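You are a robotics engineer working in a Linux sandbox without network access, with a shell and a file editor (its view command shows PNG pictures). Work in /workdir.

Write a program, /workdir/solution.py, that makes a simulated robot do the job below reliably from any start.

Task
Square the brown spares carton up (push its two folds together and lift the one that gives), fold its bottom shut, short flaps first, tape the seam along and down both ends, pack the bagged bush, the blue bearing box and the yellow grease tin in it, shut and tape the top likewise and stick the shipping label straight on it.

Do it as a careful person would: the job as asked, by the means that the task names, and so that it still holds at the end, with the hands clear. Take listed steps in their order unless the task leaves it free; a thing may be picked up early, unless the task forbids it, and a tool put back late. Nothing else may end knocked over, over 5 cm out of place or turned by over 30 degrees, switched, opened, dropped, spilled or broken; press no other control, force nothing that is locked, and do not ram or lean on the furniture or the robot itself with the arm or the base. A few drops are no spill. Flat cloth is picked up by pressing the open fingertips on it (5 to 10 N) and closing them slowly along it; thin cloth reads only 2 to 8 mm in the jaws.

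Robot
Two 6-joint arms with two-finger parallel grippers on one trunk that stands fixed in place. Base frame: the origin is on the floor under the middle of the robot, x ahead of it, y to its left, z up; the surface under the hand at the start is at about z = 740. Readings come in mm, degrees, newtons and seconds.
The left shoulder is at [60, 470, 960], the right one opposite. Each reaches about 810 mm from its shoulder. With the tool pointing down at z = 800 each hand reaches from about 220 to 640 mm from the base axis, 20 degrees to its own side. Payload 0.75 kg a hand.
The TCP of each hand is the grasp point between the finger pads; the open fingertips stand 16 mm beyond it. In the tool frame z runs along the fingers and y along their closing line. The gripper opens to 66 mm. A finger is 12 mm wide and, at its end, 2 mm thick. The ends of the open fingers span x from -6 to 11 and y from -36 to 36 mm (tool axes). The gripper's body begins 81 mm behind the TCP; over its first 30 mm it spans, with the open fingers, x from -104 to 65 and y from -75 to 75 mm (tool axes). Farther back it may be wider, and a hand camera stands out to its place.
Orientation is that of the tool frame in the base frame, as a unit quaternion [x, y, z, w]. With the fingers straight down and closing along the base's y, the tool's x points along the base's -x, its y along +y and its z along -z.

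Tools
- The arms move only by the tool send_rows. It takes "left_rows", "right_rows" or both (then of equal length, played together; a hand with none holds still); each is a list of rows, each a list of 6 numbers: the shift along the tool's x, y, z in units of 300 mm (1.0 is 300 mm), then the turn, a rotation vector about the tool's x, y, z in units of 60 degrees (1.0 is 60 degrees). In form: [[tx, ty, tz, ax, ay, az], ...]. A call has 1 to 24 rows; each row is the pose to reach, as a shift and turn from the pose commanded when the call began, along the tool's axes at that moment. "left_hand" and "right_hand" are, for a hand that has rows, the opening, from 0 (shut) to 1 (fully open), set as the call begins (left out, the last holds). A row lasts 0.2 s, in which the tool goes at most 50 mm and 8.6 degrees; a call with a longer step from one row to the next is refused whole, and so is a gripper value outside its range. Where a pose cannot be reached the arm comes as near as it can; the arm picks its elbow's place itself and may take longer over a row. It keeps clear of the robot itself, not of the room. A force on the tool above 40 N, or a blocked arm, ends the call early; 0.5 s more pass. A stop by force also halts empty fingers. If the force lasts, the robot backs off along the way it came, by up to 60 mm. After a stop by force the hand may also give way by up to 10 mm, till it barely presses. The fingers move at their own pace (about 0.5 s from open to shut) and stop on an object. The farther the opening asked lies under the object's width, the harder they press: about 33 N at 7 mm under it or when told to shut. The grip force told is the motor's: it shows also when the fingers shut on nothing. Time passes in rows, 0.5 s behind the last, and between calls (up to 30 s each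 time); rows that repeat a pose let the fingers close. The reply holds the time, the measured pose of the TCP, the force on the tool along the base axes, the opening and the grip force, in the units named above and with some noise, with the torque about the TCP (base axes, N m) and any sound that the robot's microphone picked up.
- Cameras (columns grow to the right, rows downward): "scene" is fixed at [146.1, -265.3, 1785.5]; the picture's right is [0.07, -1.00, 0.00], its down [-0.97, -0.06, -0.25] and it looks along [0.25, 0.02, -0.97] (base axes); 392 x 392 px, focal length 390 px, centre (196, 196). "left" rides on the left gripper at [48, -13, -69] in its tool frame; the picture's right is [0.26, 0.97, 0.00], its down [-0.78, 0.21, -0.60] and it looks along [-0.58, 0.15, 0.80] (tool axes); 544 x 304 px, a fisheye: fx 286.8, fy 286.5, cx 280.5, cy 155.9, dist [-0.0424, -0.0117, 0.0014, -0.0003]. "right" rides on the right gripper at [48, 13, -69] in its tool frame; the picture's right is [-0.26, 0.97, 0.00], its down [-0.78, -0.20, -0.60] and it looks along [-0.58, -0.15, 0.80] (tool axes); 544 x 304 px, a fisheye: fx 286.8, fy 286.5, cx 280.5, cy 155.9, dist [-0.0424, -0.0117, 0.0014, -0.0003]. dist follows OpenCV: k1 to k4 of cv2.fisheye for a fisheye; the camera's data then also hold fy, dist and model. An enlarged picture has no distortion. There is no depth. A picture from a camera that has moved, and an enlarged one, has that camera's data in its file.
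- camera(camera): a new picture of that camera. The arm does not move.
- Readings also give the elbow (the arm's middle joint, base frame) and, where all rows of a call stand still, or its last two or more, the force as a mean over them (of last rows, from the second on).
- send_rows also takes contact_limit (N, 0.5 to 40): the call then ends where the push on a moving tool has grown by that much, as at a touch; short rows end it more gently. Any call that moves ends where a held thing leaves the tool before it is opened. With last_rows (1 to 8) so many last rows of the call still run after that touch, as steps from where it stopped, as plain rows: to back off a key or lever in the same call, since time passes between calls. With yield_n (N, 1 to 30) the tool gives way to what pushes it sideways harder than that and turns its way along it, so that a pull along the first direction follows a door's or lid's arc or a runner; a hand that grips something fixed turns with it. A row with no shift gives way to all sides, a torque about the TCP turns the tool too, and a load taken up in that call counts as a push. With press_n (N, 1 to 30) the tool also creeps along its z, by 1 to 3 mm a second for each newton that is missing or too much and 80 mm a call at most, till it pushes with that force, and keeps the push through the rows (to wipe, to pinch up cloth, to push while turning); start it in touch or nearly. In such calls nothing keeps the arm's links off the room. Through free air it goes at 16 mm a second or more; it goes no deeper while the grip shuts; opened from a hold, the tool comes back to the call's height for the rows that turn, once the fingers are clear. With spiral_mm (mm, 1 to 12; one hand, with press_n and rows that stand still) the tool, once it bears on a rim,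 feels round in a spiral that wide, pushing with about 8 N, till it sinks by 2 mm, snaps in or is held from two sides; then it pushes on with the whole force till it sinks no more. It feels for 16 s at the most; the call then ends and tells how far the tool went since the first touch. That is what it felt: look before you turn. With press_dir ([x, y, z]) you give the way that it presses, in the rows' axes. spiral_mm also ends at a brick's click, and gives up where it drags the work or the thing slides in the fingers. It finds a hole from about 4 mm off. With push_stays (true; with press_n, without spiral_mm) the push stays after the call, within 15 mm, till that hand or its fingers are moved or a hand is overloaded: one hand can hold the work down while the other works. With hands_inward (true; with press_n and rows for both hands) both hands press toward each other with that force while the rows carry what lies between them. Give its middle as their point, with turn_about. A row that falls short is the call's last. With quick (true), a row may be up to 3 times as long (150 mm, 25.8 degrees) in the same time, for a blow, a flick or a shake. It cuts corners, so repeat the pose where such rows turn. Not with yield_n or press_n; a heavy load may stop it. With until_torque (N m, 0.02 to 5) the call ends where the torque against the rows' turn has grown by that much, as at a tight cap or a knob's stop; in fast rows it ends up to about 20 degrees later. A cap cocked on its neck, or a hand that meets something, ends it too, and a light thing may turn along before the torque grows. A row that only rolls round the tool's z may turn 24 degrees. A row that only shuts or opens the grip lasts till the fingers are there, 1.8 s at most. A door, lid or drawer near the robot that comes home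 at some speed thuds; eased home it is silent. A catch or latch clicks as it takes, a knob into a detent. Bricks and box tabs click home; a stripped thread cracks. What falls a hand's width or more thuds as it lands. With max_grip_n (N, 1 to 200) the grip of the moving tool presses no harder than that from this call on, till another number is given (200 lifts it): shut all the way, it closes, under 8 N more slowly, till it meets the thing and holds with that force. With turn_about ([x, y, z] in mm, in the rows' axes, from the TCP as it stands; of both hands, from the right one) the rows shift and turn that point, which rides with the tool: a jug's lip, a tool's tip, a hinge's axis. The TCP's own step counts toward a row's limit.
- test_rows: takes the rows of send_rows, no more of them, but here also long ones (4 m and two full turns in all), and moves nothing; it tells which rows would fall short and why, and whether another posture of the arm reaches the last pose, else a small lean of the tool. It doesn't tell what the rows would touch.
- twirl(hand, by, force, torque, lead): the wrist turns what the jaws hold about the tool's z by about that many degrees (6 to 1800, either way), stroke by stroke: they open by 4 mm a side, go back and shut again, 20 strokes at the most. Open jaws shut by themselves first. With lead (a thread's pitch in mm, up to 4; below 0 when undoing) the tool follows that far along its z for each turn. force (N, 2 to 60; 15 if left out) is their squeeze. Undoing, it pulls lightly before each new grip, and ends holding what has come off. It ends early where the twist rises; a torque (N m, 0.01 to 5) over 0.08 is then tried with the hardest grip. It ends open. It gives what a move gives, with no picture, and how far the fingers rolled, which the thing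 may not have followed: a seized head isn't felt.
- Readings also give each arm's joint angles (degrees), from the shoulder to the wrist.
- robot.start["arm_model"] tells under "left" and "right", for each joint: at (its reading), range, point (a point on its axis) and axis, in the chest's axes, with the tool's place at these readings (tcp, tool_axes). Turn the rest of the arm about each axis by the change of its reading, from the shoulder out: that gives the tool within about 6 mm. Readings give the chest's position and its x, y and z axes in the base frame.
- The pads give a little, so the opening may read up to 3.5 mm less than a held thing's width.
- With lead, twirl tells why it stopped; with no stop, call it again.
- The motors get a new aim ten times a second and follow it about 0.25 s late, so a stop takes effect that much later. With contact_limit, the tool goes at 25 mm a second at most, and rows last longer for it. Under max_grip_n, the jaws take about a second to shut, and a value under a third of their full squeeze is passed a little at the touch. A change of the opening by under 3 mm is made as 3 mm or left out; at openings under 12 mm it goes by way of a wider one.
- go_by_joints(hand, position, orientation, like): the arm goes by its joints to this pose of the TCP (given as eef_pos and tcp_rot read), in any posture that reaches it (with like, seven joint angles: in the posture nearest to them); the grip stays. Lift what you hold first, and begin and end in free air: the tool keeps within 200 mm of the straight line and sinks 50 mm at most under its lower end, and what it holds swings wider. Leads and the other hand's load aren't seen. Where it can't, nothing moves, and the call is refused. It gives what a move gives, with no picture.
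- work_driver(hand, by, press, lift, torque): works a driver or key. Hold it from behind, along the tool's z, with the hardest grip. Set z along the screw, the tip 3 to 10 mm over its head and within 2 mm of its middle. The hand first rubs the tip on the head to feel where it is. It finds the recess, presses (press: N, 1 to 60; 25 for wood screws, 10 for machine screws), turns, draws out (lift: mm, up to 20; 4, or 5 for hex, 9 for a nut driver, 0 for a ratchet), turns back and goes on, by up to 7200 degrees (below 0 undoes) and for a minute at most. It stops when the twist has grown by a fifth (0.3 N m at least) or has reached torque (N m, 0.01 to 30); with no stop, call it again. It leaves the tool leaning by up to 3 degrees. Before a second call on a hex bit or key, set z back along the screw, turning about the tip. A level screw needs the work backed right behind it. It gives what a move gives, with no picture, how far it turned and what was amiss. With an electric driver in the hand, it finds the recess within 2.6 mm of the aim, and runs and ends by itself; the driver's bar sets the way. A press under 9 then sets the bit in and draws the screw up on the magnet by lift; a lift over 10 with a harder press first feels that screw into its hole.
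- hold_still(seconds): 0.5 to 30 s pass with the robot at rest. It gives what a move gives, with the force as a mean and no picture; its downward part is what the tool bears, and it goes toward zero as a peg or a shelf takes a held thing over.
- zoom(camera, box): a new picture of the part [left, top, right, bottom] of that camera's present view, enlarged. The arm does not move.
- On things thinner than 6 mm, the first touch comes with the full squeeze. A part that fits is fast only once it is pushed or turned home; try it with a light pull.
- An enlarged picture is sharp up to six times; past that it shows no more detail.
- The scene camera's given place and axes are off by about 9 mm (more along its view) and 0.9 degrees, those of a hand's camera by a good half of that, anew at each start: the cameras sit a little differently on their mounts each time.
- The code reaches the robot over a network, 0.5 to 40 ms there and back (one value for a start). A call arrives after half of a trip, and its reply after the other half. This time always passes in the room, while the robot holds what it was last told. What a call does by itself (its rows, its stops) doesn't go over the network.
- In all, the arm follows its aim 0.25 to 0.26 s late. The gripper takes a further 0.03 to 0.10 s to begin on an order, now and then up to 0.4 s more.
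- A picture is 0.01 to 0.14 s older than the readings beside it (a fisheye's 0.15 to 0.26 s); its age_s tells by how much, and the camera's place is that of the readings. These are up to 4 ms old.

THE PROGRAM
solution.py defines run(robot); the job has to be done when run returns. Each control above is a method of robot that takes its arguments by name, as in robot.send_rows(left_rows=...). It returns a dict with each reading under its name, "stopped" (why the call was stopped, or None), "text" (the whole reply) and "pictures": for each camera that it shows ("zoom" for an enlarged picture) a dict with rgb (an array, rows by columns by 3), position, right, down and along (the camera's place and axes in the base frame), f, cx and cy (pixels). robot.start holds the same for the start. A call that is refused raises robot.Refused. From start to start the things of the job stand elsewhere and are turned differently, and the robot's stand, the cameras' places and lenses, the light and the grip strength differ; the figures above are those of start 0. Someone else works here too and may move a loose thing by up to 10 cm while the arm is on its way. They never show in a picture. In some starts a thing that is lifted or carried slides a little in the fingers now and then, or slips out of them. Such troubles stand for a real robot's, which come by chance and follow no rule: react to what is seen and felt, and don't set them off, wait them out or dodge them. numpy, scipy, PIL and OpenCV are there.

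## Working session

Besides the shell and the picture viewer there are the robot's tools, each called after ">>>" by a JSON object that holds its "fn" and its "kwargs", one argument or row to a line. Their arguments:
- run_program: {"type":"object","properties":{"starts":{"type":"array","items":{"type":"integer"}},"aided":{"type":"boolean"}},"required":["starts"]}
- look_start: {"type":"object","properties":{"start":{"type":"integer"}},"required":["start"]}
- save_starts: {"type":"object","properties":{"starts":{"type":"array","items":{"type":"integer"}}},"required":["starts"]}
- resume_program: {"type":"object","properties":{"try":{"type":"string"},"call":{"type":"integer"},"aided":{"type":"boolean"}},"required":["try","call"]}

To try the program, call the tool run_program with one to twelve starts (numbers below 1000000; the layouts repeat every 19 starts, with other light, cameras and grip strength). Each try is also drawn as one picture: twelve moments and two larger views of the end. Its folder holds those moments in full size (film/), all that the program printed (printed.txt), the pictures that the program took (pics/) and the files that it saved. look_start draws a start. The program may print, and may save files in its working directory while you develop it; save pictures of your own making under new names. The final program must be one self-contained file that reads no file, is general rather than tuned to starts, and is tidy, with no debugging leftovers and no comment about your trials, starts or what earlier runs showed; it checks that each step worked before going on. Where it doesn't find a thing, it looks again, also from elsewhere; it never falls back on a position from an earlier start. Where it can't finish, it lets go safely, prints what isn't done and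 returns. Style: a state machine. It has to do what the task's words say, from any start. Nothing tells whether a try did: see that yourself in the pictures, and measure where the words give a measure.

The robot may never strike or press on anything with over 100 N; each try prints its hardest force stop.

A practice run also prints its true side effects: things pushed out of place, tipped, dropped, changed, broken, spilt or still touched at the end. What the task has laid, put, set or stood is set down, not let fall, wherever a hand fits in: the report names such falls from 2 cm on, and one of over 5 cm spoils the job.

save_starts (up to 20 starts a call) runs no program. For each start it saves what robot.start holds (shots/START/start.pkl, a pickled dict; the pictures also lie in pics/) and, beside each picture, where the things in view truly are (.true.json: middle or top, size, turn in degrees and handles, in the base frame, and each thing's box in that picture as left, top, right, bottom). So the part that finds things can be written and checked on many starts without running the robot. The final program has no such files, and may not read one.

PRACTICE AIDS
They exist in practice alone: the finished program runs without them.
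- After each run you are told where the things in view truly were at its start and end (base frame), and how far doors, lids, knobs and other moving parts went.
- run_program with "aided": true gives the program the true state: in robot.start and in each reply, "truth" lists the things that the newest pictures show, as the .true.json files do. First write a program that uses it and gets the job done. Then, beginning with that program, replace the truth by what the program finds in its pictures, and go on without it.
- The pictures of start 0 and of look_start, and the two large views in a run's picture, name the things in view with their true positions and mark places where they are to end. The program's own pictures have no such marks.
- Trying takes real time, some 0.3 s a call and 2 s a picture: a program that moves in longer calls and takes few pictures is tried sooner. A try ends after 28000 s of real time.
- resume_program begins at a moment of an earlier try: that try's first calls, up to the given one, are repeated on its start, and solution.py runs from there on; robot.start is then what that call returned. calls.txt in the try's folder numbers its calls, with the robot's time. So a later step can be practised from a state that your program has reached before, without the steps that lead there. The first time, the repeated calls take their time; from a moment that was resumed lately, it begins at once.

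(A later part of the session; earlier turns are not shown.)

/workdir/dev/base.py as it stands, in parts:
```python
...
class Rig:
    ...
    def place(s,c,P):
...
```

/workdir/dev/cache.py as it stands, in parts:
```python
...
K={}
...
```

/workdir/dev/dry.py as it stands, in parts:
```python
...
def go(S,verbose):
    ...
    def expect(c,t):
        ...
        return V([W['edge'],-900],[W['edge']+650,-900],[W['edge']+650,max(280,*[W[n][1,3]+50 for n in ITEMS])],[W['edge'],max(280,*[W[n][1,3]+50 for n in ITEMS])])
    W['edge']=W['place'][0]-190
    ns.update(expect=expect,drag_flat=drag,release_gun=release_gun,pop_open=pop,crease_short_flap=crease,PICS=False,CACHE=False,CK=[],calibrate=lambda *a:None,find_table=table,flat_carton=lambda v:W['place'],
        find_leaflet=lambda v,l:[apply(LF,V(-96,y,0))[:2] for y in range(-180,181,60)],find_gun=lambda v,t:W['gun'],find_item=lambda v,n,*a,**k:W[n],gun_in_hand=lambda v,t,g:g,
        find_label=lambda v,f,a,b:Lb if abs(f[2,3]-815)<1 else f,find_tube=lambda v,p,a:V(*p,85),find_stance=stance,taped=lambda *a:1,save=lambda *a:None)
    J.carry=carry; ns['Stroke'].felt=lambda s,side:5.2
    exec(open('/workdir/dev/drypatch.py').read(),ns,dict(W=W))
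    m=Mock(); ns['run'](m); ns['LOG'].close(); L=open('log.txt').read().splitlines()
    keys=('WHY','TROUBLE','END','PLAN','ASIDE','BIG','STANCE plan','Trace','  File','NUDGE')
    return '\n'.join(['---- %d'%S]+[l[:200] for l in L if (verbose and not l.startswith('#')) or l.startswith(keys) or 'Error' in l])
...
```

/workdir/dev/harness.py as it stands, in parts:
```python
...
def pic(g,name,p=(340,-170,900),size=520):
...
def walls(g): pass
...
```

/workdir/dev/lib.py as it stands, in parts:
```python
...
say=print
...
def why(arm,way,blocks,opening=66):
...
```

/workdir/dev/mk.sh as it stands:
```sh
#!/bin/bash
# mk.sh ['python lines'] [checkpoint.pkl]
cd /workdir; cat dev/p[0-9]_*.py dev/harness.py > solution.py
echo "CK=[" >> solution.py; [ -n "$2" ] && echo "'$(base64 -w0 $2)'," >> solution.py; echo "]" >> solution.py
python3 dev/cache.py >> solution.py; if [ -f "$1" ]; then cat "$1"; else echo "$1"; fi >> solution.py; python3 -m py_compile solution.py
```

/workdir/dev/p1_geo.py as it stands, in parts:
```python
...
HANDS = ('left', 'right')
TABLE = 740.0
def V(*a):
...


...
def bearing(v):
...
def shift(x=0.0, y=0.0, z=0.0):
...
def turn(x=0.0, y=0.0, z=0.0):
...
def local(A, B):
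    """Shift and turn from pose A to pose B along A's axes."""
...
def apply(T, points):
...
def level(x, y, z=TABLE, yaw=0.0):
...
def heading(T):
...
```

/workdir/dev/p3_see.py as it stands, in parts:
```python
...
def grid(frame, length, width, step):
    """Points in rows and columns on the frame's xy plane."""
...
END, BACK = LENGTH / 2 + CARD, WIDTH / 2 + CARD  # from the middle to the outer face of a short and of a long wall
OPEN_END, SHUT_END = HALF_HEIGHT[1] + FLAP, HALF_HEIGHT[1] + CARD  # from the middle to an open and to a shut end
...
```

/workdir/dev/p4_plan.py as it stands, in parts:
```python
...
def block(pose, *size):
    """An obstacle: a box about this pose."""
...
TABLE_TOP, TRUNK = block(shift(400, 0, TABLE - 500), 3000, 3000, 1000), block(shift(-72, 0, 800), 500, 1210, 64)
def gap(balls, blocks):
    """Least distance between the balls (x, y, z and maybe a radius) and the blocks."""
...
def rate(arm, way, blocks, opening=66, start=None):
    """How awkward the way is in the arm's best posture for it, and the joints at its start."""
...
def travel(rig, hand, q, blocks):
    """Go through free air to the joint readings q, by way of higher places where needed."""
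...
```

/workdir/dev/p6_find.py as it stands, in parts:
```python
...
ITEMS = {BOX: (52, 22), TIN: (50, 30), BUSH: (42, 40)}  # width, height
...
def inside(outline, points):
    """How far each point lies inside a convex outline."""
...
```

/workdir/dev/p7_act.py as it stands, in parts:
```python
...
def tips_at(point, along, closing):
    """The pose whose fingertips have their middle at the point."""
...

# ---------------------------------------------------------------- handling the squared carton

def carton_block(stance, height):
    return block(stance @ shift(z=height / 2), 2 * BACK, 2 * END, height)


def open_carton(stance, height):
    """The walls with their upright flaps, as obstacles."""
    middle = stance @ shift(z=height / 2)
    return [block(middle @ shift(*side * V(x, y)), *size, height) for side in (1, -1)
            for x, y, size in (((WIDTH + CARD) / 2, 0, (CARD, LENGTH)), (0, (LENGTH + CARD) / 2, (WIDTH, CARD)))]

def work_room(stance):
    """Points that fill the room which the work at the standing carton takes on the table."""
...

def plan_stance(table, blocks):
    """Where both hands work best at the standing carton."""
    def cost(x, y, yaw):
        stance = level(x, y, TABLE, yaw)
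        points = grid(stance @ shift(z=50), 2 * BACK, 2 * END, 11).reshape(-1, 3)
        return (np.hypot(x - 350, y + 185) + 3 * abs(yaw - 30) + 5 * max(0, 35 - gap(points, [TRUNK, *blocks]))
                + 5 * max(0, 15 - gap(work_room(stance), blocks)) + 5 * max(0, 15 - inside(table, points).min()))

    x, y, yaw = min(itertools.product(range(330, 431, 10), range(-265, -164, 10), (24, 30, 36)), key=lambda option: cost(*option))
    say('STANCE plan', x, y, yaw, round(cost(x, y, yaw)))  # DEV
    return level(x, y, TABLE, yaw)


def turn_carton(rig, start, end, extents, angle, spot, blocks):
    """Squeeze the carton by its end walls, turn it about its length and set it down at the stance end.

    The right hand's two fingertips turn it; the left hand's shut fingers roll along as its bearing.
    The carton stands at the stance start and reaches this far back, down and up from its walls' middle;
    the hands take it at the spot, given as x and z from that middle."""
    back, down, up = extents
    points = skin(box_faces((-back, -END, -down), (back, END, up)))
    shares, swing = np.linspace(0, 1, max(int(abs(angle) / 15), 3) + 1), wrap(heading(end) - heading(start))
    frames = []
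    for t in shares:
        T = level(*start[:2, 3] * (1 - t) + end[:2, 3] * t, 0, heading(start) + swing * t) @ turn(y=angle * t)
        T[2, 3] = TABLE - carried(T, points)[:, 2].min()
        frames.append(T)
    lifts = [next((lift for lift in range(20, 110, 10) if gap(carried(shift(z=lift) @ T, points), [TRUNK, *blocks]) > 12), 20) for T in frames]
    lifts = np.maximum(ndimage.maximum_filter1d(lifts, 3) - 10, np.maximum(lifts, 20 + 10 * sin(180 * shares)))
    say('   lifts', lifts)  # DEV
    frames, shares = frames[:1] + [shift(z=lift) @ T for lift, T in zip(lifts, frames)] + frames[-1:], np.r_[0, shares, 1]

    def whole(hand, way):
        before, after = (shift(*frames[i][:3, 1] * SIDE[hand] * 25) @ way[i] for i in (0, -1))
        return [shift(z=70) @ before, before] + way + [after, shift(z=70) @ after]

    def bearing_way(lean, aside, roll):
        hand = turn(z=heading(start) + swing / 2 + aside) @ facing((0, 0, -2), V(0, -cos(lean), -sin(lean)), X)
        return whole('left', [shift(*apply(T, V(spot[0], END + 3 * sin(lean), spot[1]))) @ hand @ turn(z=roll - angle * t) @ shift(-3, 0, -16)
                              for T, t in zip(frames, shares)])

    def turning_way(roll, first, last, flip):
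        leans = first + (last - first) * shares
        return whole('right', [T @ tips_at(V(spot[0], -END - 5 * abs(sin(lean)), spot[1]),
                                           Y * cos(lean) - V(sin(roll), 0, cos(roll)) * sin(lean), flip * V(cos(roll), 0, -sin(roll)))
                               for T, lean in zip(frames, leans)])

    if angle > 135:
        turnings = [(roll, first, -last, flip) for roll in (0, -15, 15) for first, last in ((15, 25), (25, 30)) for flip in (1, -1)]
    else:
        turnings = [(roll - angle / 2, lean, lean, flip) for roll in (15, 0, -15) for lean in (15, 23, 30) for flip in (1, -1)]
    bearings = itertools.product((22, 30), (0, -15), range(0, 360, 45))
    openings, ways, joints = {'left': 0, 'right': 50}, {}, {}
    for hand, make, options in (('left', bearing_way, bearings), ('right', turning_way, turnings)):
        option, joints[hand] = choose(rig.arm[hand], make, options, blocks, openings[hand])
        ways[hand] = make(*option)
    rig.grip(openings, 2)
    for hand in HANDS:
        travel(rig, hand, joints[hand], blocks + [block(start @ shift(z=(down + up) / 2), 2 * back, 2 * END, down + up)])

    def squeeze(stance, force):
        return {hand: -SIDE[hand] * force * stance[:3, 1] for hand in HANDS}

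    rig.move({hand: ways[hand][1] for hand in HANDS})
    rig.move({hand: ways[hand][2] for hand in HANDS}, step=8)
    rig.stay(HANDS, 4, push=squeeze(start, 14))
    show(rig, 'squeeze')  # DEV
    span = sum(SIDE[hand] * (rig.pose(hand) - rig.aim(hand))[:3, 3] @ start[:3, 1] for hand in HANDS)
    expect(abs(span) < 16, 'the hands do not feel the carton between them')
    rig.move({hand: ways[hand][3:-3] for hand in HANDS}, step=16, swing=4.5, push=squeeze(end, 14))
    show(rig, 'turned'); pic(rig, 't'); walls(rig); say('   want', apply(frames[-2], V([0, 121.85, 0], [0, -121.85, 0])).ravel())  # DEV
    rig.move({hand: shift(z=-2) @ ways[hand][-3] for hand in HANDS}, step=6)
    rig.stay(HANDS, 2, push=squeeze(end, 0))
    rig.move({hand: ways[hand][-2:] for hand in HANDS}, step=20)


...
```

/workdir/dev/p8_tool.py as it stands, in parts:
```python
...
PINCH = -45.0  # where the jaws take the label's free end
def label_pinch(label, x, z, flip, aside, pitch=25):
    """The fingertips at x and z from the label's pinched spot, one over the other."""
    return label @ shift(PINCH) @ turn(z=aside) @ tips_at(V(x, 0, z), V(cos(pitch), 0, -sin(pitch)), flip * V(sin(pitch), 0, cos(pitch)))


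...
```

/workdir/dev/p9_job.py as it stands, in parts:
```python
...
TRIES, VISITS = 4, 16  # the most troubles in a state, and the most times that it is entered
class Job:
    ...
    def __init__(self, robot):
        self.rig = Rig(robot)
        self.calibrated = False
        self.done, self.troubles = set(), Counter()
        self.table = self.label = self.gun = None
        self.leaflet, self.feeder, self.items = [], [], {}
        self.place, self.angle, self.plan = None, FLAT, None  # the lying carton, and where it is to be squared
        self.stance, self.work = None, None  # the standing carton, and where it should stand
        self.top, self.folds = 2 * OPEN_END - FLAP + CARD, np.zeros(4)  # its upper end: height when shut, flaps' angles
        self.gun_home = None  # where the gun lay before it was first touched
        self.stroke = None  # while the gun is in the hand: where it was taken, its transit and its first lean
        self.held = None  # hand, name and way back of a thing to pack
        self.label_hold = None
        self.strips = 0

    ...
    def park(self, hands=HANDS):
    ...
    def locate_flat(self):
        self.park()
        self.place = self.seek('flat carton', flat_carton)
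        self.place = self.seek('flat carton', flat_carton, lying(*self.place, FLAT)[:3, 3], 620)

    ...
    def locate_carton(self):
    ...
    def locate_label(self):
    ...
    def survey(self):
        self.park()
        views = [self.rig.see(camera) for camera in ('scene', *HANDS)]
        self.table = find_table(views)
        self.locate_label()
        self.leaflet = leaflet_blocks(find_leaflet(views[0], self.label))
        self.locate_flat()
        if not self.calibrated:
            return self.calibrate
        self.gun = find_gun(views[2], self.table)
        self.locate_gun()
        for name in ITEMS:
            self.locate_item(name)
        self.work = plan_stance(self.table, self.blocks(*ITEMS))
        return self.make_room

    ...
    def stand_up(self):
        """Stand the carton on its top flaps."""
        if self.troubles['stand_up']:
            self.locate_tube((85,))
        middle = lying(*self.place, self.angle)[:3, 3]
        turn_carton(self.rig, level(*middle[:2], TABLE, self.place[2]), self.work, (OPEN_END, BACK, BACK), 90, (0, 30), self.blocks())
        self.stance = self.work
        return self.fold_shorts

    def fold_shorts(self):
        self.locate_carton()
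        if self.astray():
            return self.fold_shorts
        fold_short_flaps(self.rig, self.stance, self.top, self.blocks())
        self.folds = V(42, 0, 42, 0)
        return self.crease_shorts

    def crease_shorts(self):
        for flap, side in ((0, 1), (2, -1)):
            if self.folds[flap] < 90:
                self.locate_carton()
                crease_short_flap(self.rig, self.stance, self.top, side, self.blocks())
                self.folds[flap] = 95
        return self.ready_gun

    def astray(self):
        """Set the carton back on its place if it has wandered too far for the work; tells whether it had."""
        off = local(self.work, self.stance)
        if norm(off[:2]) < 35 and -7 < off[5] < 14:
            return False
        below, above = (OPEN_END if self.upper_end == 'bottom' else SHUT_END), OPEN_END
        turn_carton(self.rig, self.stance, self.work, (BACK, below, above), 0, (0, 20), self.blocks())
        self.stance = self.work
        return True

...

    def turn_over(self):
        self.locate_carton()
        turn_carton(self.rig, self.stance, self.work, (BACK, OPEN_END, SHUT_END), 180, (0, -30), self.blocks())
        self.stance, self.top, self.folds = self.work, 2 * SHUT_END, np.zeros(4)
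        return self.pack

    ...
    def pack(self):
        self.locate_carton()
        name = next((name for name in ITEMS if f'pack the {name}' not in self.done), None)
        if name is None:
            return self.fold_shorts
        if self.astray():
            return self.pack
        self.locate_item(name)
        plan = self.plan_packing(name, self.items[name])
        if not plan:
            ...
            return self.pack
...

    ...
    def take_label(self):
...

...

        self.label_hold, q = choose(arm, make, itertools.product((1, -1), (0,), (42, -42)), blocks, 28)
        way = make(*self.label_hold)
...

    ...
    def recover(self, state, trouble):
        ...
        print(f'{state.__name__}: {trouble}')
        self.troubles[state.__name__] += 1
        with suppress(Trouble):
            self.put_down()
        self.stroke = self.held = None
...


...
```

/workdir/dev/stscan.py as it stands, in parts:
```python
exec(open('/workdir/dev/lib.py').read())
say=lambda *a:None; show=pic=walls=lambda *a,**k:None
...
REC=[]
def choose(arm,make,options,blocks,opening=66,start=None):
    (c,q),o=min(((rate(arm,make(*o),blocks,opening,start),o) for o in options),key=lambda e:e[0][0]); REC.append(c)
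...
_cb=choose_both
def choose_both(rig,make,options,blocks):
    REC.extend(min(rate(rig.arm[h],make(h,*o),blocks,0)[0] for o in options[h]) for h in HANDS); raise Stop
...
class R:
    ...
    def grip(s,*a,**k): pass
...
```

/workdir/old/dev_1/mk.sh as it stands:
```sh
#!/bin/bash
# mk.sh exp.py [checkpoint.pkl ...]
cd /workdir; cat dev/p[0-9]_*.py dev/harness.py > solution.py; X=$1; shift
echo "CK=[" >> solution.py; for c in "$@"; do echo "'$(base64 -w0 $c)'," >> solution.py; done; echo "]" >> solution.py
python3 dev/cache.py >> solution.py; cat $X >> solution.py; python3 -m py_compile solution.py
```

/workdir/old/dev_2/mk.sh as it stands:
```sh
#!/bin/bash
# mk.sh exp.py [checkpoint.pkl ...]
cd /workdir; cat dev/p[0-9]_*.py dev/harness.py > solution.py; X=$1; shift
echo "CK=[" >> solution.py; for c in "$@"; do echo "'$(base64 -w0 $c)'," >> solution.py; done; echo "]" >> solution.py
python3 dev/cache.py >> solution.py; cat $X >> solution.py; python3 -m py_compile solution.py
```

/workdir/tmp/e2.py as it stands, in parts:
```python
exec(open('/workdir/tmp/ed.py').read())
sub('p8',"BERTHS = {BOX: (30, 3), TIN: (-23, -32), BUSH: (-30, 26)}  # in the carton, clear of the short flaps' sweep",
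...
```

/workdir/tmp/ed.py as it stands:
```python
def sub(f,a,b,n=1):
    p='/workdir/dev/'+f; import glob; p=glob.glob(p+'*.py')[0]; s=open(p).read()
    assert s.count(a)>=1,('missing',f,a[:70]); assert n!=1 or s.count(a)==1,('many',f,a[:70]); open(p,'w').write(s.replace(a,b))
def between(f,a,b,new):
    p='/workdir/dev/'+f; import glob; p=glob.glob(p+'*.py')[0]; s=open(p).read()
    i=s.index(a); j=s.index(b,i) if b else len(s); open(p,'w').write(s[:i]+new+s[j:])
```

```bash
cd /workdir; for L in 2 12; do echo L$L; python3 dev/stscan.py $L '(310,335),(-160,-190,-220),(15,22,29)'; done; for L in 4 15; do echo L$L; python3 dev/stscan.py $L '(345,375),(-160,-190),(24,32)'; done
```

```text
L2
310 -160 15 room  15 up  27/ 41 flip  29/ 30 |sh  19/ 20 cr  19 lo  18/ 20 st  19/ -- |sh  20/ 19 cr  15 lo  40/ 26 st  19/ --
310 -160 22 room   5 up  27/ 41 flip  39/ 31 |sh  18/ 19 cr  18 lo  18/ 21 st  20/ -- |sh  19/ 18 cr  15 lo  42/ 23 st  20/ --
310 -160 29 room  -2 up  27/ 45 flip  95/ 36 |sh  19/ 18 cr  17 lo  14/ 22 st  22/ 63 |sh  20/ 17 cr  14 lo  46/ 22 st  22/134
310 -190 15 room  15 up  28/ 41 flip  29/ 30 |sh  20/ 20 cr  17 lo  34/ 21 st  19/ -- |sh  22/ 19 cr  15 lo  42/ 25 st  19/ --
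310 -190 22 room   5 up  28/ 42 flip  43/ 30 |sh  20/ 18 cr  16 lo  24/ 22 st  20/ 82 |sh  21/ 17 cr  14 lo  37/ 23 st  20/103
310 -190 29 room  -2 up  28/ 47 flip 101/ 38 |sh  21/ 18 cr  16 lo  18/ 23 st  22/ 43 |sh  22/ 17 cr  14 lo  32/ 22 st  22/124
310 -220 15 room  15 up  29/ 41 flip  29/ 30 |sh  23/ 19 cr  16 lo  56/ 22 st  19/ 92 |sh  21/ 18 cr  15 lo  68/ 25 st  23/ 98
310 -220 22 room   5 up  29/ 43 flip  49/ 33 |sh  22/ 18 cr  16 lo  53/ 23 st  19/ 46 |sh  22/ 17 cr  14 lo  46/ 23 st  19/ 91
310 -220 29 room  -2 up  29/ 49 flip 107/ 40 |sh  21/ 18 cr  15 lo  21/ 23 st  21/ 45 |sh  22/ 17 cr  14 lo  34/ 23 st  22/123
335 -160 15 room  21 up  27/ 41 flip  25/ 31 |sh  20/ 19 cr  20 lo  29/ 20 st  19/ -- |sh  21/ 18 cr  15 lo  37/ 24 st  18/ --
335 -160 22 room  30 up  28/ 42 flip  36/ 30 |sh  19/ 18 cr  18 lo  17/ 21 st  20/ -- |sh  20/ 17 cr  14 lo  41/ 22 st  20/ --
335 -160 29 room  22 up  28/112 flip  58/ 32 |sh  19/ 18 cr  17 lo  15/ 22 st  21/ 57 |sh  20/ 17 cr  14 lo  43/ 22 st  21/106
335 -190 15 room  29 up  28/ 41 flip  28/ 30 |sh  21/ 19 cr  17 lo  46/ 21 st  19/ -- |sh  21/ 18 cr  15 lo  52/ 24 st  22/ --
335 -190 22 room  30 up  29/ 43 flip  42/ 33 |sh  20/ 18 cr  17 lo  30/ 22 st  19/ 75 |sh  22/ 17 cr  14 lo  40/ 22 st  19/103
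335 -190 29 room  22 up  29/116 flip  64/ 34 |sh  21/ 18 cr  16 lo  21/ 23 st  21/ 42 |sh  22/ 17 cr  14 lo  33/ 22 st  21/ 97
335 -220 15 room  40 up  29/ 41 flip  30/ 29 |sh  23/ 19 cr  16 lo  --/ 22 st  23/ 95 |sh  22/ 18 cr  14 lo  89/ 23 st  27/103
335 -220 22 room  30 up  30/ 46 flip  49/ 36 |sh  23/ 18 cr  16 lo  49/ 23 st  19/ 43 |sh  20/ 17 cr  14 lo  57/ 22 st  21/ 96
335 -220 29 room  22 up  30/120 flip  71/ 36 |sh  23/ 18 cr  15 lo  39/ 23 st  20/ 43 |sh  22/ 17 cr  14 lo  41/ 22 st  20/ 97
L12
310 -160 15 room  -6 up  27/ 41 flip  30/ 36 |sh  19/ 20 cr  19 lo  18/ 20 st  19/ -- |sh  20/ 19 cr  15 lo  40/ 26 st  19/ --
310 -160 22 room   5 up  27/ 42 flip  39/ 31 |sh  18/ 19 cr  18 lo  18/ 21 st  20/ -- |sh  19/ 18 cr  15 lo  42/ 23 st  20/ --
310 -160 29 room  -2 up  27/ 97 flip  95/ 36 |sh  19/ 18 cr  17 lo  14/ 22 st  22/ 63 |sh  20/ 17 cr  14 lo  46/ 22 st  22/134
310 -190 15 room  10 up  28/ 41 flip  32/ 38 |sh  20/ 20 cr  17 lo  34/ 21 st  19/ -- |sh  22/ 19 cr  15 lo  42/ 25 st  19/ --
310 -190 22 room   5 up  28/ 42 flip  43/ 30 |sh  20/ 18 cr  16 lo  24/ 22 st  20/ 82 |sh  21/ 17 cr  14 lo  37/ 23 st  20/103
310 -190 29 room  -2 up  28/101 flip 101/ 38 |sh  21/ 18 cr  16 lo  18/ 23 st  22/ 43 |sh  22/ 17 cr  14 lo  32/ 22 st  22/124
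310 -220 15 room  15 up  29/ 41 flip  29/ 91 |sh  23/ 19 cr  16 lo  56/ 22 st  19/ 92 |sh  21/ 18 cr  15 lo  68/ 25 st  23/ 98
310 -220 22 room   5 up  29/ 43 flip  49/ 34 |sh  22/ 18 cr  16 lo  53/ 23 st  19/ 46 |sh  22/ 17 cr  14 lo  46/ 23 st  19/ 91
310 -220 29 room  -2 up  29/105 flip 107/ 41 |sh  21/ 18 cr  15 lo  21/ 23 st  21/ 45 |sh  22/ 17 cr  14 lo  34/ 23 st  22/123
335 -160 15 room -11 up  27/ 41 flip  33/ 35 |sh  20/ 19 cr  20 lo  29/ 20 st  19/ -- |sh  21/ 18 cr  15 lo  37/ 24 st  18/ --
335 -160 22 room -15 up  28/ 65 flip  36/ 34 |sh  19/ 18 cr  18 lo  17/ 21 st  20/ -- |sh  20/ 17 cr  14 lo  41/ 22 st  20/ --
335 -160 29 room  -4 up  28/ -- flip  62/ 42 |sh  19/ 18 cr  17 lo  15/ 22 st  21/ 57 |sh  20/ 17 cr  14 lo  43/ 22 st  21/106
335 -190 15 room  16 up  28/ 42 flip  30/ 34 |sh  21/ 19 cr  17 lo  46/ 21 st  19/ -- |sh  21/ 18 cr  15 lo  52/ 24 st  22/ --
335 -190 22 room   7 up  29/ 68 flip  42/ 35 |sh  20/ 18 cr  17 lo  30/ 22 st  19/ 75 |sh  22/ 17 cr  14 lo  40/ 22 st  19/103
335 -190 29 room   8 up  29/ -- flip  69/ 45 |sh  21/ 18 cr  16 lo  21/ 23 st  21/ 42 |sh  22/ 17 cr  14 lo  33/ 22 st  21/ 97
335 -220 15 room  40 up  29/ 41 flip  32/ 60 |sh  23/ 19 cr  16 lo  --/ 22 st  23/ 95 |sh  22/ 18 cr  14 lo  89/ 23 st  27/103
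335 -220 22 room  30 up  30/ 73 flip  49/ 36 |sh  23/ 18 cr  16 lo  49/ 23 st  19/ 43 |sh  20/ 17 cr  14 lo  57/ 22 st  21/ 96
335 -220 29 room  22 up  30/ -- flip  71/ 43 |sh  23/ 18 cr  15 lo  39/ 23 st  20/ 43 |sh  22/ 17 cr  14 lo  41/ 22 st  20/ 97
L4
345 -160 24 room  37 up  28/ 44 flip  29/ -- |sh  19/ 18 cr  18 lo  17/ 22 st  20/ -- |sh  20/ 17 cr  14 lo  40/ 22 st  20/ --
345 -160 32 room  29 up  28/ 52 flip  56/ -- |sh  20/ 19 cr  17 lo  15/ 22 st  22/ 40 |sh  21/ 17 cr  14 lo  39/ 23 st  22/100
345 -190 24 room  37 up  29/ 46 flip  33/ -- |sh  21/ 18 cr  17 lo  29/ 22 st  19/ 52 |sh  22/ 17 cr  14 lo  40/ 22 st  19/104
345 -190 32 room  29 up  29/ 54 flip  63/ -- |sh  22/ 19 cr  16 lo  21/ 23 st  21/ 41 |sh  21/ 17 cr  14 lo  31/ 23 st  22/100
375 -160 24 room  67 up  29/ 47 flip  20/ -- |sh  20/ 18 cr  20 lo  31/ 21 st  19/ -- |sh  21/ 17 cr  14 lo  39/ 23 st  19/ --
375 -160 32 room  59 up  29/ 52 flip  23/ 66 |sh  20/ 20 cr  18 lo  18/ 22 st  21/ 39 |sh  21/ 17 cr  14 lo  35/ 23 st  21/101
375 -190 24 room  67 up  30/ 50 flip  26/ -- |sh  22/ 18 cr  17 lo  50/ 22 st  19/ 51 |sh  22/ 17 cr  14 lo  55/ 23 st  20/105
375 -190 32 room  59 up  30/ 59 flip  27/116 |sh  23/ 19 cr  16 lo  24/ 22 st  20/ 39 |sh  21/ 17 cr  14 lo  37/ 23 st  21/ 95
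L15
345 -160 24 room  37 up  28/ 44 flip  29/ -- |sh  19/ 18 cr  18 lo  17/ 22 st  20/ -- |sh  20/ 17 cr  14 lo  40/ 22 st  20/ --
345 -160 32 room  29 up  28/ 52 flip  56/ 98 |sh  20/ 19 cr  17 lo  15/ 22 st  22/ 40 |sh  21/ 17 cr  14 lo  39/ 23 st  22/100
345 -190 24 room  37 up  29/ 46 flip  33/ -- |sh  21/ 18 cr  17 lo  29/ 22 st  19/ 52 |sh  22/ 17 cr  14 lo  40/ 22 st  19/104
345 -190 32 room  29 up  29/ 54 flip  63/117 |sh  22/ 19 cr  16 lo  21/ 23 st  21/ 41 |sh  21/ 17 cr  14 lo  31/ 23 st  22/100
375 -160 24 room  67 up  29/ 47 flip  20/ -- |sh  20/ 18 cr  20 lo  31/ 21 st  19/ -- |sh  21/ 17 cr  14 lo  39/ 23 st  19/ --
375 -160 32 room  59 up  29/ 57 flip  23/ 34 |sh  20/ 20 cr  18 lo  18/ 22 st  21/ 39 |sh  21/ 17 cr  14 lo  35/ 23 st  21/101
375 -190 24 room  65 up  30/ 50 flip  26/ -- |sh  22/ 18 cr  17 lo  50/ 22 st  19/ 51 |sh  22/ 17 cr  14 lo  55/ 23 st  20/105
375 -190 32 room  59 up  30/ 59 flip  27/ 76 |sh  23/ 19 cr  16 lo  24/ 22 st  20/ 39 |sh  21/ 17 cr  14 lo  37/ 23 st  21/ 95
```

```bash
cd /workdir; cat > tmp/e3.py <<'E'
exec(open('/workdir/tmp/ed.py').read())
between('p4','def choose(arm','def choose_both','''def best_of(arm, make, options, blocks, opening=66, dislike=lambda *option: 0):
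    """Of the ways make(*option), the least awkward: its cost, its option and the joints at its start."""
    rated = [(rate(arm, make(*option), blocks, opening), option) for option in options]
    return min(((cost + dislike(*option), option, q) for (cost, q), option in rated), key=lambda entry: entry[0])


def choose(arm, make, *terms):
    cost, option, q = best_of(arm, make, *terms)
    expect(q is not None, f'the {arm.hand} arm finds no clear way to do it')
    say('CHOSE', arm.hand, make.__qualname__.replace('.<locals>', ''), V(*option), round(cost), q.round())  # DEV
    return option, q


''')
between('p7','def plan_stance','    back, down, up = extents','''def plan_stance(rig, place, table, blocks):
    """Where the carton that lies at this place should stand, so that it has room and the hands can turn it."""
    best = np.inf, None
    for rank, (x, y, yaw) in enumerate(STANCES):
        stance = level(x, y, TABLE, yaw)
        points = grid(stance @ shift(z=50), 2 * BACK, 2 * END, 11).reshape(-1, 3)
        cost = (3 * rank + 3 * max(0, 30 - gap(points, [TRUNK, *blocks])) + 3 * max(0, 15 - gap(work_room(stance), blocks))
                + 1.5 * max(0, 10 - inside(table, points).min()))
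        for start, turning in ((level(*place[:2], TABLE, 0), STANDING_UP), (stance, TURNING_OVER)):
            if cost < best[0]:
                cost += sum(entry[0] - 25 for entry in plan_turn(rig, start, stance, *turning, blocks).values()) / 2
        if cost < best[0]:
            best = cost, stance
    expect(best[1] is not None, 'there is no room to stand the carton up')
    say('STANCE plan', best[1][:2, 3], round(heading(best[1])), round(best[0]))  # DEV
    return best[1]


def plan_turn(rig, start, end, extents, angle, spot, blocks):
    """For each hand the cost, the way and its first joints, to turn the carton about its length from one stance to another.

    The right hand's two fingertips turn it; the left hand's shut fingers roll along as its bearing.
    At the start the carton reaches this far back, down and up from its walls' middle;
    the hands take it at the spot, given as x and z from that middle."""
''')
sub('p7',"    say('   lifts', lifts)  # DEV\n","")
between('p7','    if angle > 135:','    def squeeze(stance','''    if angle > 135:
        turnings = [(roll, first, -last, flip) for roll in (0, -15, 15) for first, last in ((15, 25), (25, 30), (28, 36)) for flip in (1, -1)]
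    else:
        turnings = [(roll - angle / 2, lean, lean, flip) for roll in (15, 0, -15, -28) for lean in (15, 23, 30) for flip in (1, -1)]
    plan = {}
    for hand, make, options in (('left', bearing_way, itertools.product((22, 30), (0, -15), range(0, 360, 45))), ('right', turning_way, turnings)):
        cost, option, q = best_of(rig.arm[hand], make, options, blocks, TURNING_JAWS[hand])
        plan[hand] = cost, make(*option), q
        plan[hand][1][0] = Tagged(plan[hand][1][0], option)  # DEV
    return plan


def turn_carton(rig, start, end, extents, angle, spot, blocks):
    """Squeeze the carton by its end walls, turn it as planned and set it down."""
    plan, (back, down, up) = plan_turn(rig, start, end, extents, angle, spot, blocks), extents
    expect(all(q is not None for _, _, q in plan.values()), 'the arms find no clear way to turn the carton')
    say('CHOSE turn', *[(round(c), w[0].tag, q.round()) for c, w, q in plan.values()])  # DEV
    ways = {hand: way for hand, (_, way, _) in plan.items()}
    rig.grip(TURNING_JAWS, 2)
    for hand in HANDS:
        travel(rig, hand, plan[hand][2], blocks + [block(start @ shift(z=(down + up) / 2), 2 * back, 2 * END, down + up)])

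''')
sub('p7',"        plan[hand][1][0] = Tagged(plan[hand][1][0], option)  # DEV\n","        TAG[hand] = option  # DEV\n")
sub('p7',"(round(c), w[0].tag, q.round()) for c, w, q in plan.values()","(round(c), TAG[h], q.round()) for h, (c, w, q) in plan.items()")
sub('p7',"; pic(rig, 't'); walls(rig); say('   want', apply(frames[-2], V([0, 121.85, 0], [0, -121.85, 0])).ravel())  # DEV","  # DEV")
sub('p7','''handling the squared carton

''','''handling the squared carton

# x, y and yaw of stances at which the left hand reaches the far flap and the right one the seam's left end; the best first
STANCES = [(355, -185, 29), (370, -185, 30), (350, -205, 27), (338, -195, 26), (385, -185, 31), (375, -165, 32), (365, -215, 31),
           (335, -200, 23), (400, -180, 32), (322, -200, 23), (325, -215, 21)]
STANDING_UP, TURNING_OVER = ((OPEN_END, BACK, BACK), 90, (0, 30)), ((BACK, OPEN_END, SHUT_END), 180, (0, -30))  # see plan_turn
TURNING_JAWS = {'left': 0, 'right': 50}
TAG = {}  # DEV


''')
sub('p9',"(OPEN_END, BACK, BACK), 90, (0, 30), self.blocks())","*STANDING_UP, self.blocks())")
sub('p9',"(BACK, OPEN_END, SHUT_END), 180, (0, -30), self.blocks())","*TURNING_OVER, self.blocks())")
sub('p9',"        self.work = plan_stance(self.table, self.blocks(*ITEMS))\n","        self.work = plan_stance(self.rig, V(340, -245), self.table, self.blocks(*ITEMS))\n")
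sub('p7','''def plan_stance(rig, place, table, blocks):
    """Where the carton that lies at this place should stand, so''','''def plan_stance(rig, table, blocks):
    """Where the carton should stand, so''')
sub('p7',"level(*place[:2], TABLE, 0), STANDING_UP","level(x - 15, y - 50), STANDING_UP")
sub('p9',"self.rig, V(340, -245), self.table","self.rig, self.table")
sub('p8',"label @ shift(PINCH) @ turn(z=aside) @ tips_at(V(x, 0, z), V","label @ shift(PINCH + x, 0, z) @ turn(z=aside) @ tips_at(V(0, 0, 0), V")
sub('p9',"choose(arm, make, itertools.product((1, -1), (0,), (42, -42)), blocks, 28)","""choose(arm, make, itertools.product((1, -1), (0, -12, -24, -36, -48), (42, -42)), blocks, 28,
                                    lambda flip, aside, across: -2 * aside)""")
between('p9','    def astray','        below, above','''    def astray(self):
        """Look at the carton, and set it back on its place if it has wandered; tells whether it had. After a trouble, less will do."""
        self.locate_carton()
        off, (far, askew), self.troubled = local(self.work, self.stance), (15, 5) if self.troubled else (45, 15), False
        if norm(off[:2]) < far and abs(off[5] - 3) < askew:
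            return False
''')
sub('p9','''        self.locate_carton()
        if self.astray():''','''        if self.astray():''',0)
sub('p9','''            if self.folds[flap] < 90:
                self.locate_carton()
''','''            if self.folds[flap] < 90:
                if self.astray():
                    return self.crease_shorts
''')
sub('p9','''        self.locate_carton()
        name = next(''','''        name = next(''')
sub('p9','''    def turn_over(self):
        self.locate_carton()
''','''    def turn_over(self):
        if self.astray():
            return self.turn_over
''')
sub('p9','''        self.park()
        self.locate_label()
        blocks = self.blocks('feeder')''','''        if self.astray():
            return self.take_label
        self.locate_label()
        blocks = self.blocks('feeder')''')
sub('p9','''        below, above = (OPEN_END if self.upper_end == 'bottom' else SHUT_END), OPEN_END
''','''        below, above = OPEN_END if self.upper_end == 'bottom' else SHUT_END, OPEN_END if min(self.folds) < 80 else SHUT_END
        say('ASTRAY', off)  # DEV
''')
sub('p9',"self.done, self.troubles = set(), Counter()","self.done, self.troubles, self.troubled = set(), Counter(), False")
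sub('p9',"        self.troubles[state.__name__] += 1\n","        self.troubles[state.__name__] += 1\n        self.troubled = True\n")
E
python3 tmp/e3.py; cat > dev/drypatch.py <<'E'
_h=open('/workdir/dev/lib.py').read(); exec(_h[_h.index('def why'):],globals())
def _choose(arm,make,options,blocks,opening=66,*a,f=choose):
    options=list(options)
    try: return f(arm,make,options,blocks,opening,*a)
    except Trouble:
        for o in options[:12]: say('WHY',V(*o),why(arm,make(*o),blocks,opening))
        raise
globals().update(choose=_choose,TRIES=1)
E
sed -i "s/keys=('WHY',/keys=('ASTRAY','CHOSE left Job.take','WHY',/" dev/dry.py; dev/mk.sh; time timeout 550 python3 dev/dry.py all | grep -v "^PLAN"
```

```text
---- 0
STANCE plan [ 355. -185.] 29 20
ASIDE blue bearing box left [350. 136.] [300. 140.]
ASIDE yellow grease tin left [474. 160.] [380. 100.]
CHOSE left Job.take_label.make [  1. -24.  42.] 226 [ 68.  41.  84. -84.  52.  26.]
END t 734 calls 443 [] {}
---- 1
STANCE plan [ 365. -215.] 31 44
ASIDE blue bearing box right [232. -16.] [300.   0.]
ASIDE bagged bush left [269. 177.] [300.  40.]
CHOSE left Job.take_label.make [  1.   0. -42.] 92 [ 80.  32. 101. -78.  65.  38.]
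END t 752 calls 458 [] {}
---- 2
STANCE plan [ 350. -205.] 27 31
NUDGE [ 389.9 -624.7] -7 -> [ 420. -635.] 10
ASIDE yellow grease tin left [414. 170.] [260.  20.]
NUDGE [ 420. -635.] 10 -> [ 389.9 -624.7] -7
CHOSE left Job.take_label.make [ -1.   0. -42.] 68 [ 76.  36.  93. 100. -61.  33.]
END t 761 calls 466 [] {}
---- 3
STANCE plan [ 385. -185.] 31 40
ASIDE blue bearing box left [441. 125.] [300.  40.]
ASIDE yellow grease tin left [447. 219.] [300.  40.]
ASIDE bagged bush left [327. 292.] [300.  40.]
CHOSE left Job.take_label.make [  1.   0. -42.] 56 [ 59.  29. 108. -94.  51.  41.]
END t 762 calls 462 [] {}
---- 4
STANCE plan [ 355. -185.] 29 32
ASIDE blue bearing box left [393. 317.] [300.  60.]
ASIDE yellow grease tin left [508. 260.] [300.  60.]
ASIDE bagged bush left [350. 161.] [300.  60.]
CHOSE left Job.take_label.make [  1.   0. -42.] 56 [  63.   19.  127. -111.   47.   55.]
END t 752 calls 461 [] {}
---- 5
STANCE plan [ 385. -185.] 31 32
ASIDE blue bearing box left [450.  46.] [420.  60.]
ASIDE bagged bush left [473. 161.] [300.  40.]
CHOSE left Job.take_label.make [ -1. -24. -42.] 131 [ 58.  32. 102.  66. -33.  43.]
END t 753 calls 458 [] {}
---- 6
STANCE plan [ 355. -185.] 29 20
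ASIDE bagged bush left [402.   0.] [360.  60.]
ASIDE blue bearing box left [260.  67.] [280.  40.]
ASIDE yellow grease tin left [333. 157.] [260.  40.]
CHOSE left Job.take_label.make [  1.   0. -42.] 130 [ 70.  38.  89. -80.  60.  30.]
END t 758 calls 463 [] {}
---- 7
STANCE plan [ 385. -185.] 31 32
ASIDE bagged bush left [479.  24.] [280.  60.]
ASIDE yellow grease tin left [444. 146.] [380.  80.]
CHOSE left Job.take_label.make [ -1.   0. -42.] 59 [ 62.  34.  98.  92. -53.  35.]
END t 737 calls 445 [] {}
---- 8
STANCE plan [ 355. -185.] 29 20
ASIDE blue bearing box right [396. -95.] [340.  80.]
ASIDE bagged bush left [329.   3.] [260.  20.]
CHOSE left Job.take_label.make [  1. -12.  42.] 128 [ 68.  32. 102. -99.  44.  38.]
END t 739 calls 457 [] {}
---- 9
STANCE plan [ 355. -185.] 29 20
ASIDE bagged bush left [343.  62.] [380.  80.]
ASIDE blue bearing box left [235.  46.] [280.  60.]
ASIDE yellow grease tin left [375. 186.] [280.  60.]
CHOSE left Job.take_label.make [  1.   0. -42.] 135 [ 72.  48.  70. -70.  74.  24.]
END t 761 calls 464 [] {}
---- 10
STANCE plan [ 400. -180.] 32 88
ASIDE bagged bush left [431.  41.] [340.  80.]
ASIDE blue bearing box left [551. 107.] [340. 200.]
ASIDE blue bearing box left [340. 200.] [480.  20.]
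ASIDE blue bearing box left [480.  20.] [340. 200.]
ASIDE blue bearing box left [340. 200.] [480.  20.]
ASIDE blue bearing box left [480.  20.] [340. 200.]
ASIDE blue bearing box left [340. 200.] [480.  20.]
ASIDE blue bearing box left [480.  20.] [340. 200.]
ASIDE blue bearing box left [340. 200.] [480.  20.]
ASIDE blue bearing box left [480.  20.] [340. 200.]
ASIDE blue bearing box left [340. 200.] [480.  20.]
ASIDE blue bearing box left [480.  20.] [340. 200.]
ASIDE blue bearing box left [340. 200.] [480.  20.]
ASIDE blue bearing box left [480.  20.] [340. 200.]
ASIDE blue bearing box left [340. 200.] [480.  20.]
ASIDE blue bearing box left [480.  20.] [340. 200.]
ASIDE blue bearing box left [340. 200.] [480.  20.]
END t 725 calls 506 ['pack the blue bearing box', 'pack the yellow grease tin', 'pack the bagged bush', 'shut and tape its top', 'stick the label on'] {}
---- 11
STANCE plan [ 400. -180.] 32 62
ASIDE yellow grease tin left [328. 162.] [320.  60.]
ASIDE bagged bush left [462.  65.] [320.  60.]
CHOSE left Job.take_label.make [  1. -48.  42.] 293 [  55.   40.   86. -108.   25.   32.]
END t 760 calls 458 [] {}
---- 12
STANCE plan [ 325. -215.] 21 110
TROUBLE make_room there is no room to square the carton | expect:113 < expect:37 < plan_squaring:1127 < make_room:1898
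END t 11 calls 25 ['square the carton', 'shut and tape its bottom', 'pack the blue bearing box', 'pack the yellow grease tin', 'pack the bagged bush', 'shut and tape its top', 'stick the label on'] {'
---- 13
STANCE plan [ 355. -185.] 29 20
ASIDE blue bearing box left [284. 238.] [260. 160.]
CHOSE left Job.take_label.make [  1.   0. -42.] 53 [ 68.  32. 102. -85.  57.  38.]
END t 713 calls 426 [] {}
---- 14
STANCE plan [ 355. -185.] 29 23
ASIDE blue bearing box right [340.  -8.] [300.  60.]
ASIDE yellow grease tin left [468. 214.] [300.  60.]
CHOSE left Job.take_label.make [ -1.   0. -42.] 50 [ 62.  34.  98.  83. -44.  35.]
END t 737 calls 455 [] {}
---- 15
STANCE plan [ 375. -165.] 32 36
ASIDE yellow grease tin left [337. 143.] [280. 160.]
NUDGE [ 384.7 -449.6] 10 -> [ 440. -510.] 10
ASIDE blue bearing box left [373. 262.] [300.  60.]
ASIDE bagged bush left [311. 337.] [320.  80.]
NUDGE [ 440. -510.] 10 -> [ 384.7 -449.6] 10
CHOSE left Job.take_label.make [  1.   0. -42.] 51 [ 70.  18. 129. -92.  58.  53.]
END t 803 calls 490 [] {}
---- 16
STANCE plan [ 355. -185.] 29 20
ASIDE yellow grease tin right [299. -51.] [300.  60.]
ASIDE bagged bush right [390. -87.] [280. 160.]
CHOSE left Job.take_label.make [ -1. -24.  42.] 177 [ 55.  42.  82.  70. -21.  30.]
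END t 740 calls 457 [] {}
---- 17
STANCE plan [ 370. -185.] 30 29
ASIDE bagged bush right [307. -25.] [280.  60.]
ASIDE blue bearing box left [303. 199.] [320. 160.]
ASIDE blue bearing box left [320. 160.] [260. 160.]
CHOSE left Job.take_label.make [  1. -24.  42.] 246 [ 61.  42.  82. -97.  31.  24.]
END t 769 calls 474 [] {}
---- 18
STANCE plan [ 355. -185.] 29 22
ASIDE bagged bush left [367.  85.] [300.  80.]
ASIDE blue bearing box left [273. 157.] [400.  60.]
ASIDE yellow grease tin left [394. 191.] [400.  60.]
CHOSE left Job.take_label.make [ -1.   0. -42.] 52 [ 39.  17. 131.  16. -34.  81.]
END t 760 calls 462 [] {}
real	2m9.097s
user	4m10.878s
sys	0m0.857s
```

```bash
cd /workdir; dev/mk.sh
```

```text
(no output)
```

>>> {"fn": "run_program", "kwargs": {
  "starts": [13,14],
  "aided": true
}}

```text
start 13: the program ran to its end; ended at 143 s after 91 calls; force stops 0; side effects: none; picture: runs/055_start13/film.png
truly, at the start (base frame, mm): brown spares carton middle [370.0, -145.0, 742.0], turned -90.0 degrees; bagged bush middle [369.0, 117.0, 760.0], turned 138.0 degrees; brown spares carton inside top [325.0, -145.0, 828.0], turned -90.0 degrees; blue bearing box middle [284.0, 238.0, 751.0], turned -159.0 degrees; yellow grease tin middle [261.0, 49.0, 755.0], turned -103.0 degrees; shipping label middle [500.0, 80.0, 815.0], turned -90.0 degrees; label feeder middle [526.0, 80.0, 777.0], turned -90.0 degrees; brown spares carton left bottom flap middle [280.0, -110.0, 749.0], turned to 0.0 degrees (shut 90.0, open 0.0); brown spares carton left wall middle [370.0, -110.0, 749.0], turned to 2.0 degrees (shut 90.0, open 0.0); brown spares carton front bottom flap middle [276.0, -145.0, 742.0], turned to 0.0 degrees (shut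 90.0, open 0.0); brown spares carton left top flap middle [460.0, -110.0, 749.0], turned to 0.0 degrees (shut 90.0, open 0.0); brown spares carton back bottom flap middle [276.0, -315.0, 752.0], turned to 0.0 degrees (shut 90.0, open 0.0); brown spares carton back wall middle [370.0, -315.0, 752.0], turned to 178.0 degrees (shut 90.0, open 0.0); brown spares carton front top flap middle [464.0, -145.0, 742.0], turned to 0.0 degrees (shut 90.0, open 0.0); brown spares carton back top flap middle [464.0, -315.0, 752.0], turned to 0.0 degrees (shut 90.0, open 0.0)
truly, at the end (base frame, mm): brown spares carton middle [365.0, -191.0, 742.0], turned -90.0 degrees; bagged bush middle [369.0, 117.0, 760.0], turned 138.0 degrees; brown spares carton inside top [321.0, -191.0, 828.0], turned -90.0 degrees; blue bearing box middle [284.0, 238.0, 751.0], turned -159.0 degrees; yellow grease tin middle [261.0, 49.0, 755.0], turned -103.0 degrees; shipping label middle [500.0, 80.0, 815.0], turned -90.0 degrees; green tote tag middle [270.0, 655.0, 783.0], turned -90.0 degrees; cross divider middle [435.0, 618.0, 768.0], turned 0.0 degrees; cross divider middle [435.0, 666.0, 768.0], turned 0.0 degrees; divider stand middle [383.0, 690.0, 753.0], turned -90.0 degrees; cross divider middle [435.0, 714.0, 768.0], turned 0.0 degrees; red tape gun middle [399.0, -566.0, 769.0], turned 10.0 degrees; brown spares carton right bottom flap middle [275.0, -393.0, 766.0], turned to -0.0 degrees (shut 90.0, open 0.0)
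truly, parts that move: brown spares carton left bottom flap turns from 90 (shut) to 0 (open) degrees: 0 at the start, 0 to 0 on the way, 0 at the end; brown spares carton left wall turns from 90 (shut) to 0 (open) degrees: 2 at the start, 2 to 74.8 on the way, 16.7 at the end; brown spares carton front bottom flap turns from 90 (shut) to 0 (open) degrees: 0 at the start, 0 to 0.2 on the way, 0.2 at the end; brown spares carton left top flap turns from 90 (shut) to 0 (open) degrees: 0 at the start, 0 to 0 on the way, 0 at the end; brown spares carton back bottom flap turns from 90 (shut) to 0 (open) degrees: 0 at the start, 0 to 0 on the way, 0 at the end; brown spares carton back wall turns from 90 (shut) to 0 (open) degrees: 178 at the start, 105.2 to 178 on the way, 163.3 at the end; brown spares carton front top flap turns from 90 (shut) to 0 (open) degrees: 0 at the start, 0 to 0.6 on the way, 0.5 at the end; brown spares carton back top flap turns from 90 (shut) to 0 (open) degrees: 0 at the start, 0 to 0 on the way, 0 at the end
square: the carton springs back from square
square: the carton springs back from square
square: the carton springs back from square
square: the right arm finds no clear way to do it
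Not done: square the carton; shut and tape its bottom; pack the blue bearing box; pack the yellow grease tin; pack the bagged bush; shut and tape its top; stick the label on

start 14: the program ran to its end; ended at 142 s after 112 calls; force stops 0; side effects: none; picture: runs/055_start14/film.png
truly, at the start (base frame, mm): brown spares carton middle [402.0, -238.0, 742.0], turned -99.0 degrees; bagged bush middle [594.0, -177.0, 760.0], turned 57.0 degrees; brown spares carton inside top [358.0, -231.0, 828.0], turned -99.0 degrees; blue bearing box middle [340.0, -8.0, 751.0], turned 168.0 degrees; yellow grease tin middle [468.0, 214.0, 755.0], turned 127.0 degrees; shipping label middle [540.0, 14.0, 815.0], turned -103.0 degrees; brown spares carton left wall middle [407.0, -203.0, 749.0], turned to 2.0 degrees (shut 90.0, open 0.0); brown spares carton back wall middle [376.0, -406.0, 752.0], turned to 178.0 degrees (shut 90.0, open 0.0); brown spares carton front top flap middle [495.0, -252.0, 742.0], turned to 0.0 degrees (shut 90.0, open 0.0); brown spares carton left top flap middle [496.0, -217.0, 749.0], turned to 0.0 degrees (shut 90.0, open 0.0); brown spares carton back top flap middle [469.0, -420.0, 752.0], turned to 0.0 degrees (shut 90.0, open 0.0); brown spares carton front bottom flap middle [309.0, -224.0, 742.0], turned to 0.0 degrees (shut 90.0, open 0.0); brown spares carton left bottom flap middle [318.0, -190.0, 749.0], turned to 0.0 degrees (shut 90.0, open 0.0); brown spares carton back bottom flap middle [283.0, -392.0, 752.0], turned to 0.0 degrees (shut 90.0, open 0.0); label feeder middle [565.0, 8.0, 777.0], turned -103.0 degrees; carton leaflet middle [787.0, -298.0, 873.0], turned -92.0 degrees
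truly, at the end (base frame, mm): brown spares carton middle [362.0, -213.0, 742.0], turned -91.0 degrees; bagged bush middle [594.0, -177.0, 760.0], turned 57.0 degrees; brown spares carton inside top [317.0, -212.0, 828.0], turned -91.0 degrees; blue bearing box middle [305.0, 38.0, 751.0], turned -165.0 degrees; yellow grease tin middle [468.0, 214.0, 755.0], turned 127.0 degrees; shipping label middle [540.0, 14.0, 815.0], turned -103.0 degrees; green tote tag middle [320.0, 605.0, 783.0], turned -90.0 degrees; cross divider middle [485.0, 568.0, 768.0], turned 0.0 degrees; cross divider middle [485.0, 616.0, 768.0], turned 0.0 degrees; divider stand middle [433.0, 640.0, 753.0], turned -90.0 degrees; cross divider middle [485.0, 664.0, 768.0], turned 0.0 degrees; brown spares carton right bottom flap middle [268.0, -414.0, 764.0], turned to -0.0 degrees (shut 90.0, open 0.0); red tape gun middle [463.0, -631.0, 769.0], turned 19.0 degrees; brown spares carton back bottom flap middle [265.0, -375.0, 789.0], turned to 0.0 degrees (shut 90.0, open 0.0)
truly, parts that move: brown spares carton left wall turns from 90 (shut) to 0 (open) degrees: 2 at the start, 2 to 74.7 on the way, 14.9 at the end; brown spares carton back wall turns from 90 (shut) to 0 (open) degrees: 178 at the start, 105.3 to 178 on the way, 165.1 at the end; brown spares carton front top flap turns from 90 (shut) to 0 (open) degrees: 0 at the start, 0 to 0.5 on the way, 0.4 at the end; brown spares carton left top flap turns from 90 (shut) to 0 (open) degrees: 0 at the start, 0 to 0.2 on the way, 0.2 at the end; brown spares carton back top flap turns from 90 (shut) to 0 (open) degrees: 0 at the start, 0 to 0 on the way, 0 at the end; brown spares carton front bottom flap turns from 90 (shut) to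 0 (open) degrees: 0 at the start, 0 to 0.3 on the way, 0.1 at the end; brown spares carton left bottom flap turns from 90 (shut) to 0 (open) degrees: 0 at the start, 0 to 0.2 on the way, 0.2 at the end; brown spares carton back bottom flap turns from 90 (shut) to 0 (open) degrees: 0 at the start, 0 to 0 on the way, 0 at the end
make_room: the flat carton does not follow the hand
make_room: the flat carton does not follow the hand
make_room: the flat carton does not follow the hand
square: the carton springs back from square
square: the left arm finds no clear way to do it
square: the left arm finds no clear way to do it
square: the left arm finds no clear way to do it
Not done: square the carton; shut and tape its bottom; pack the blue bearing box; pack the yellow grease tin; pack the bagged bush; shut and tape its top; stick the label on
```

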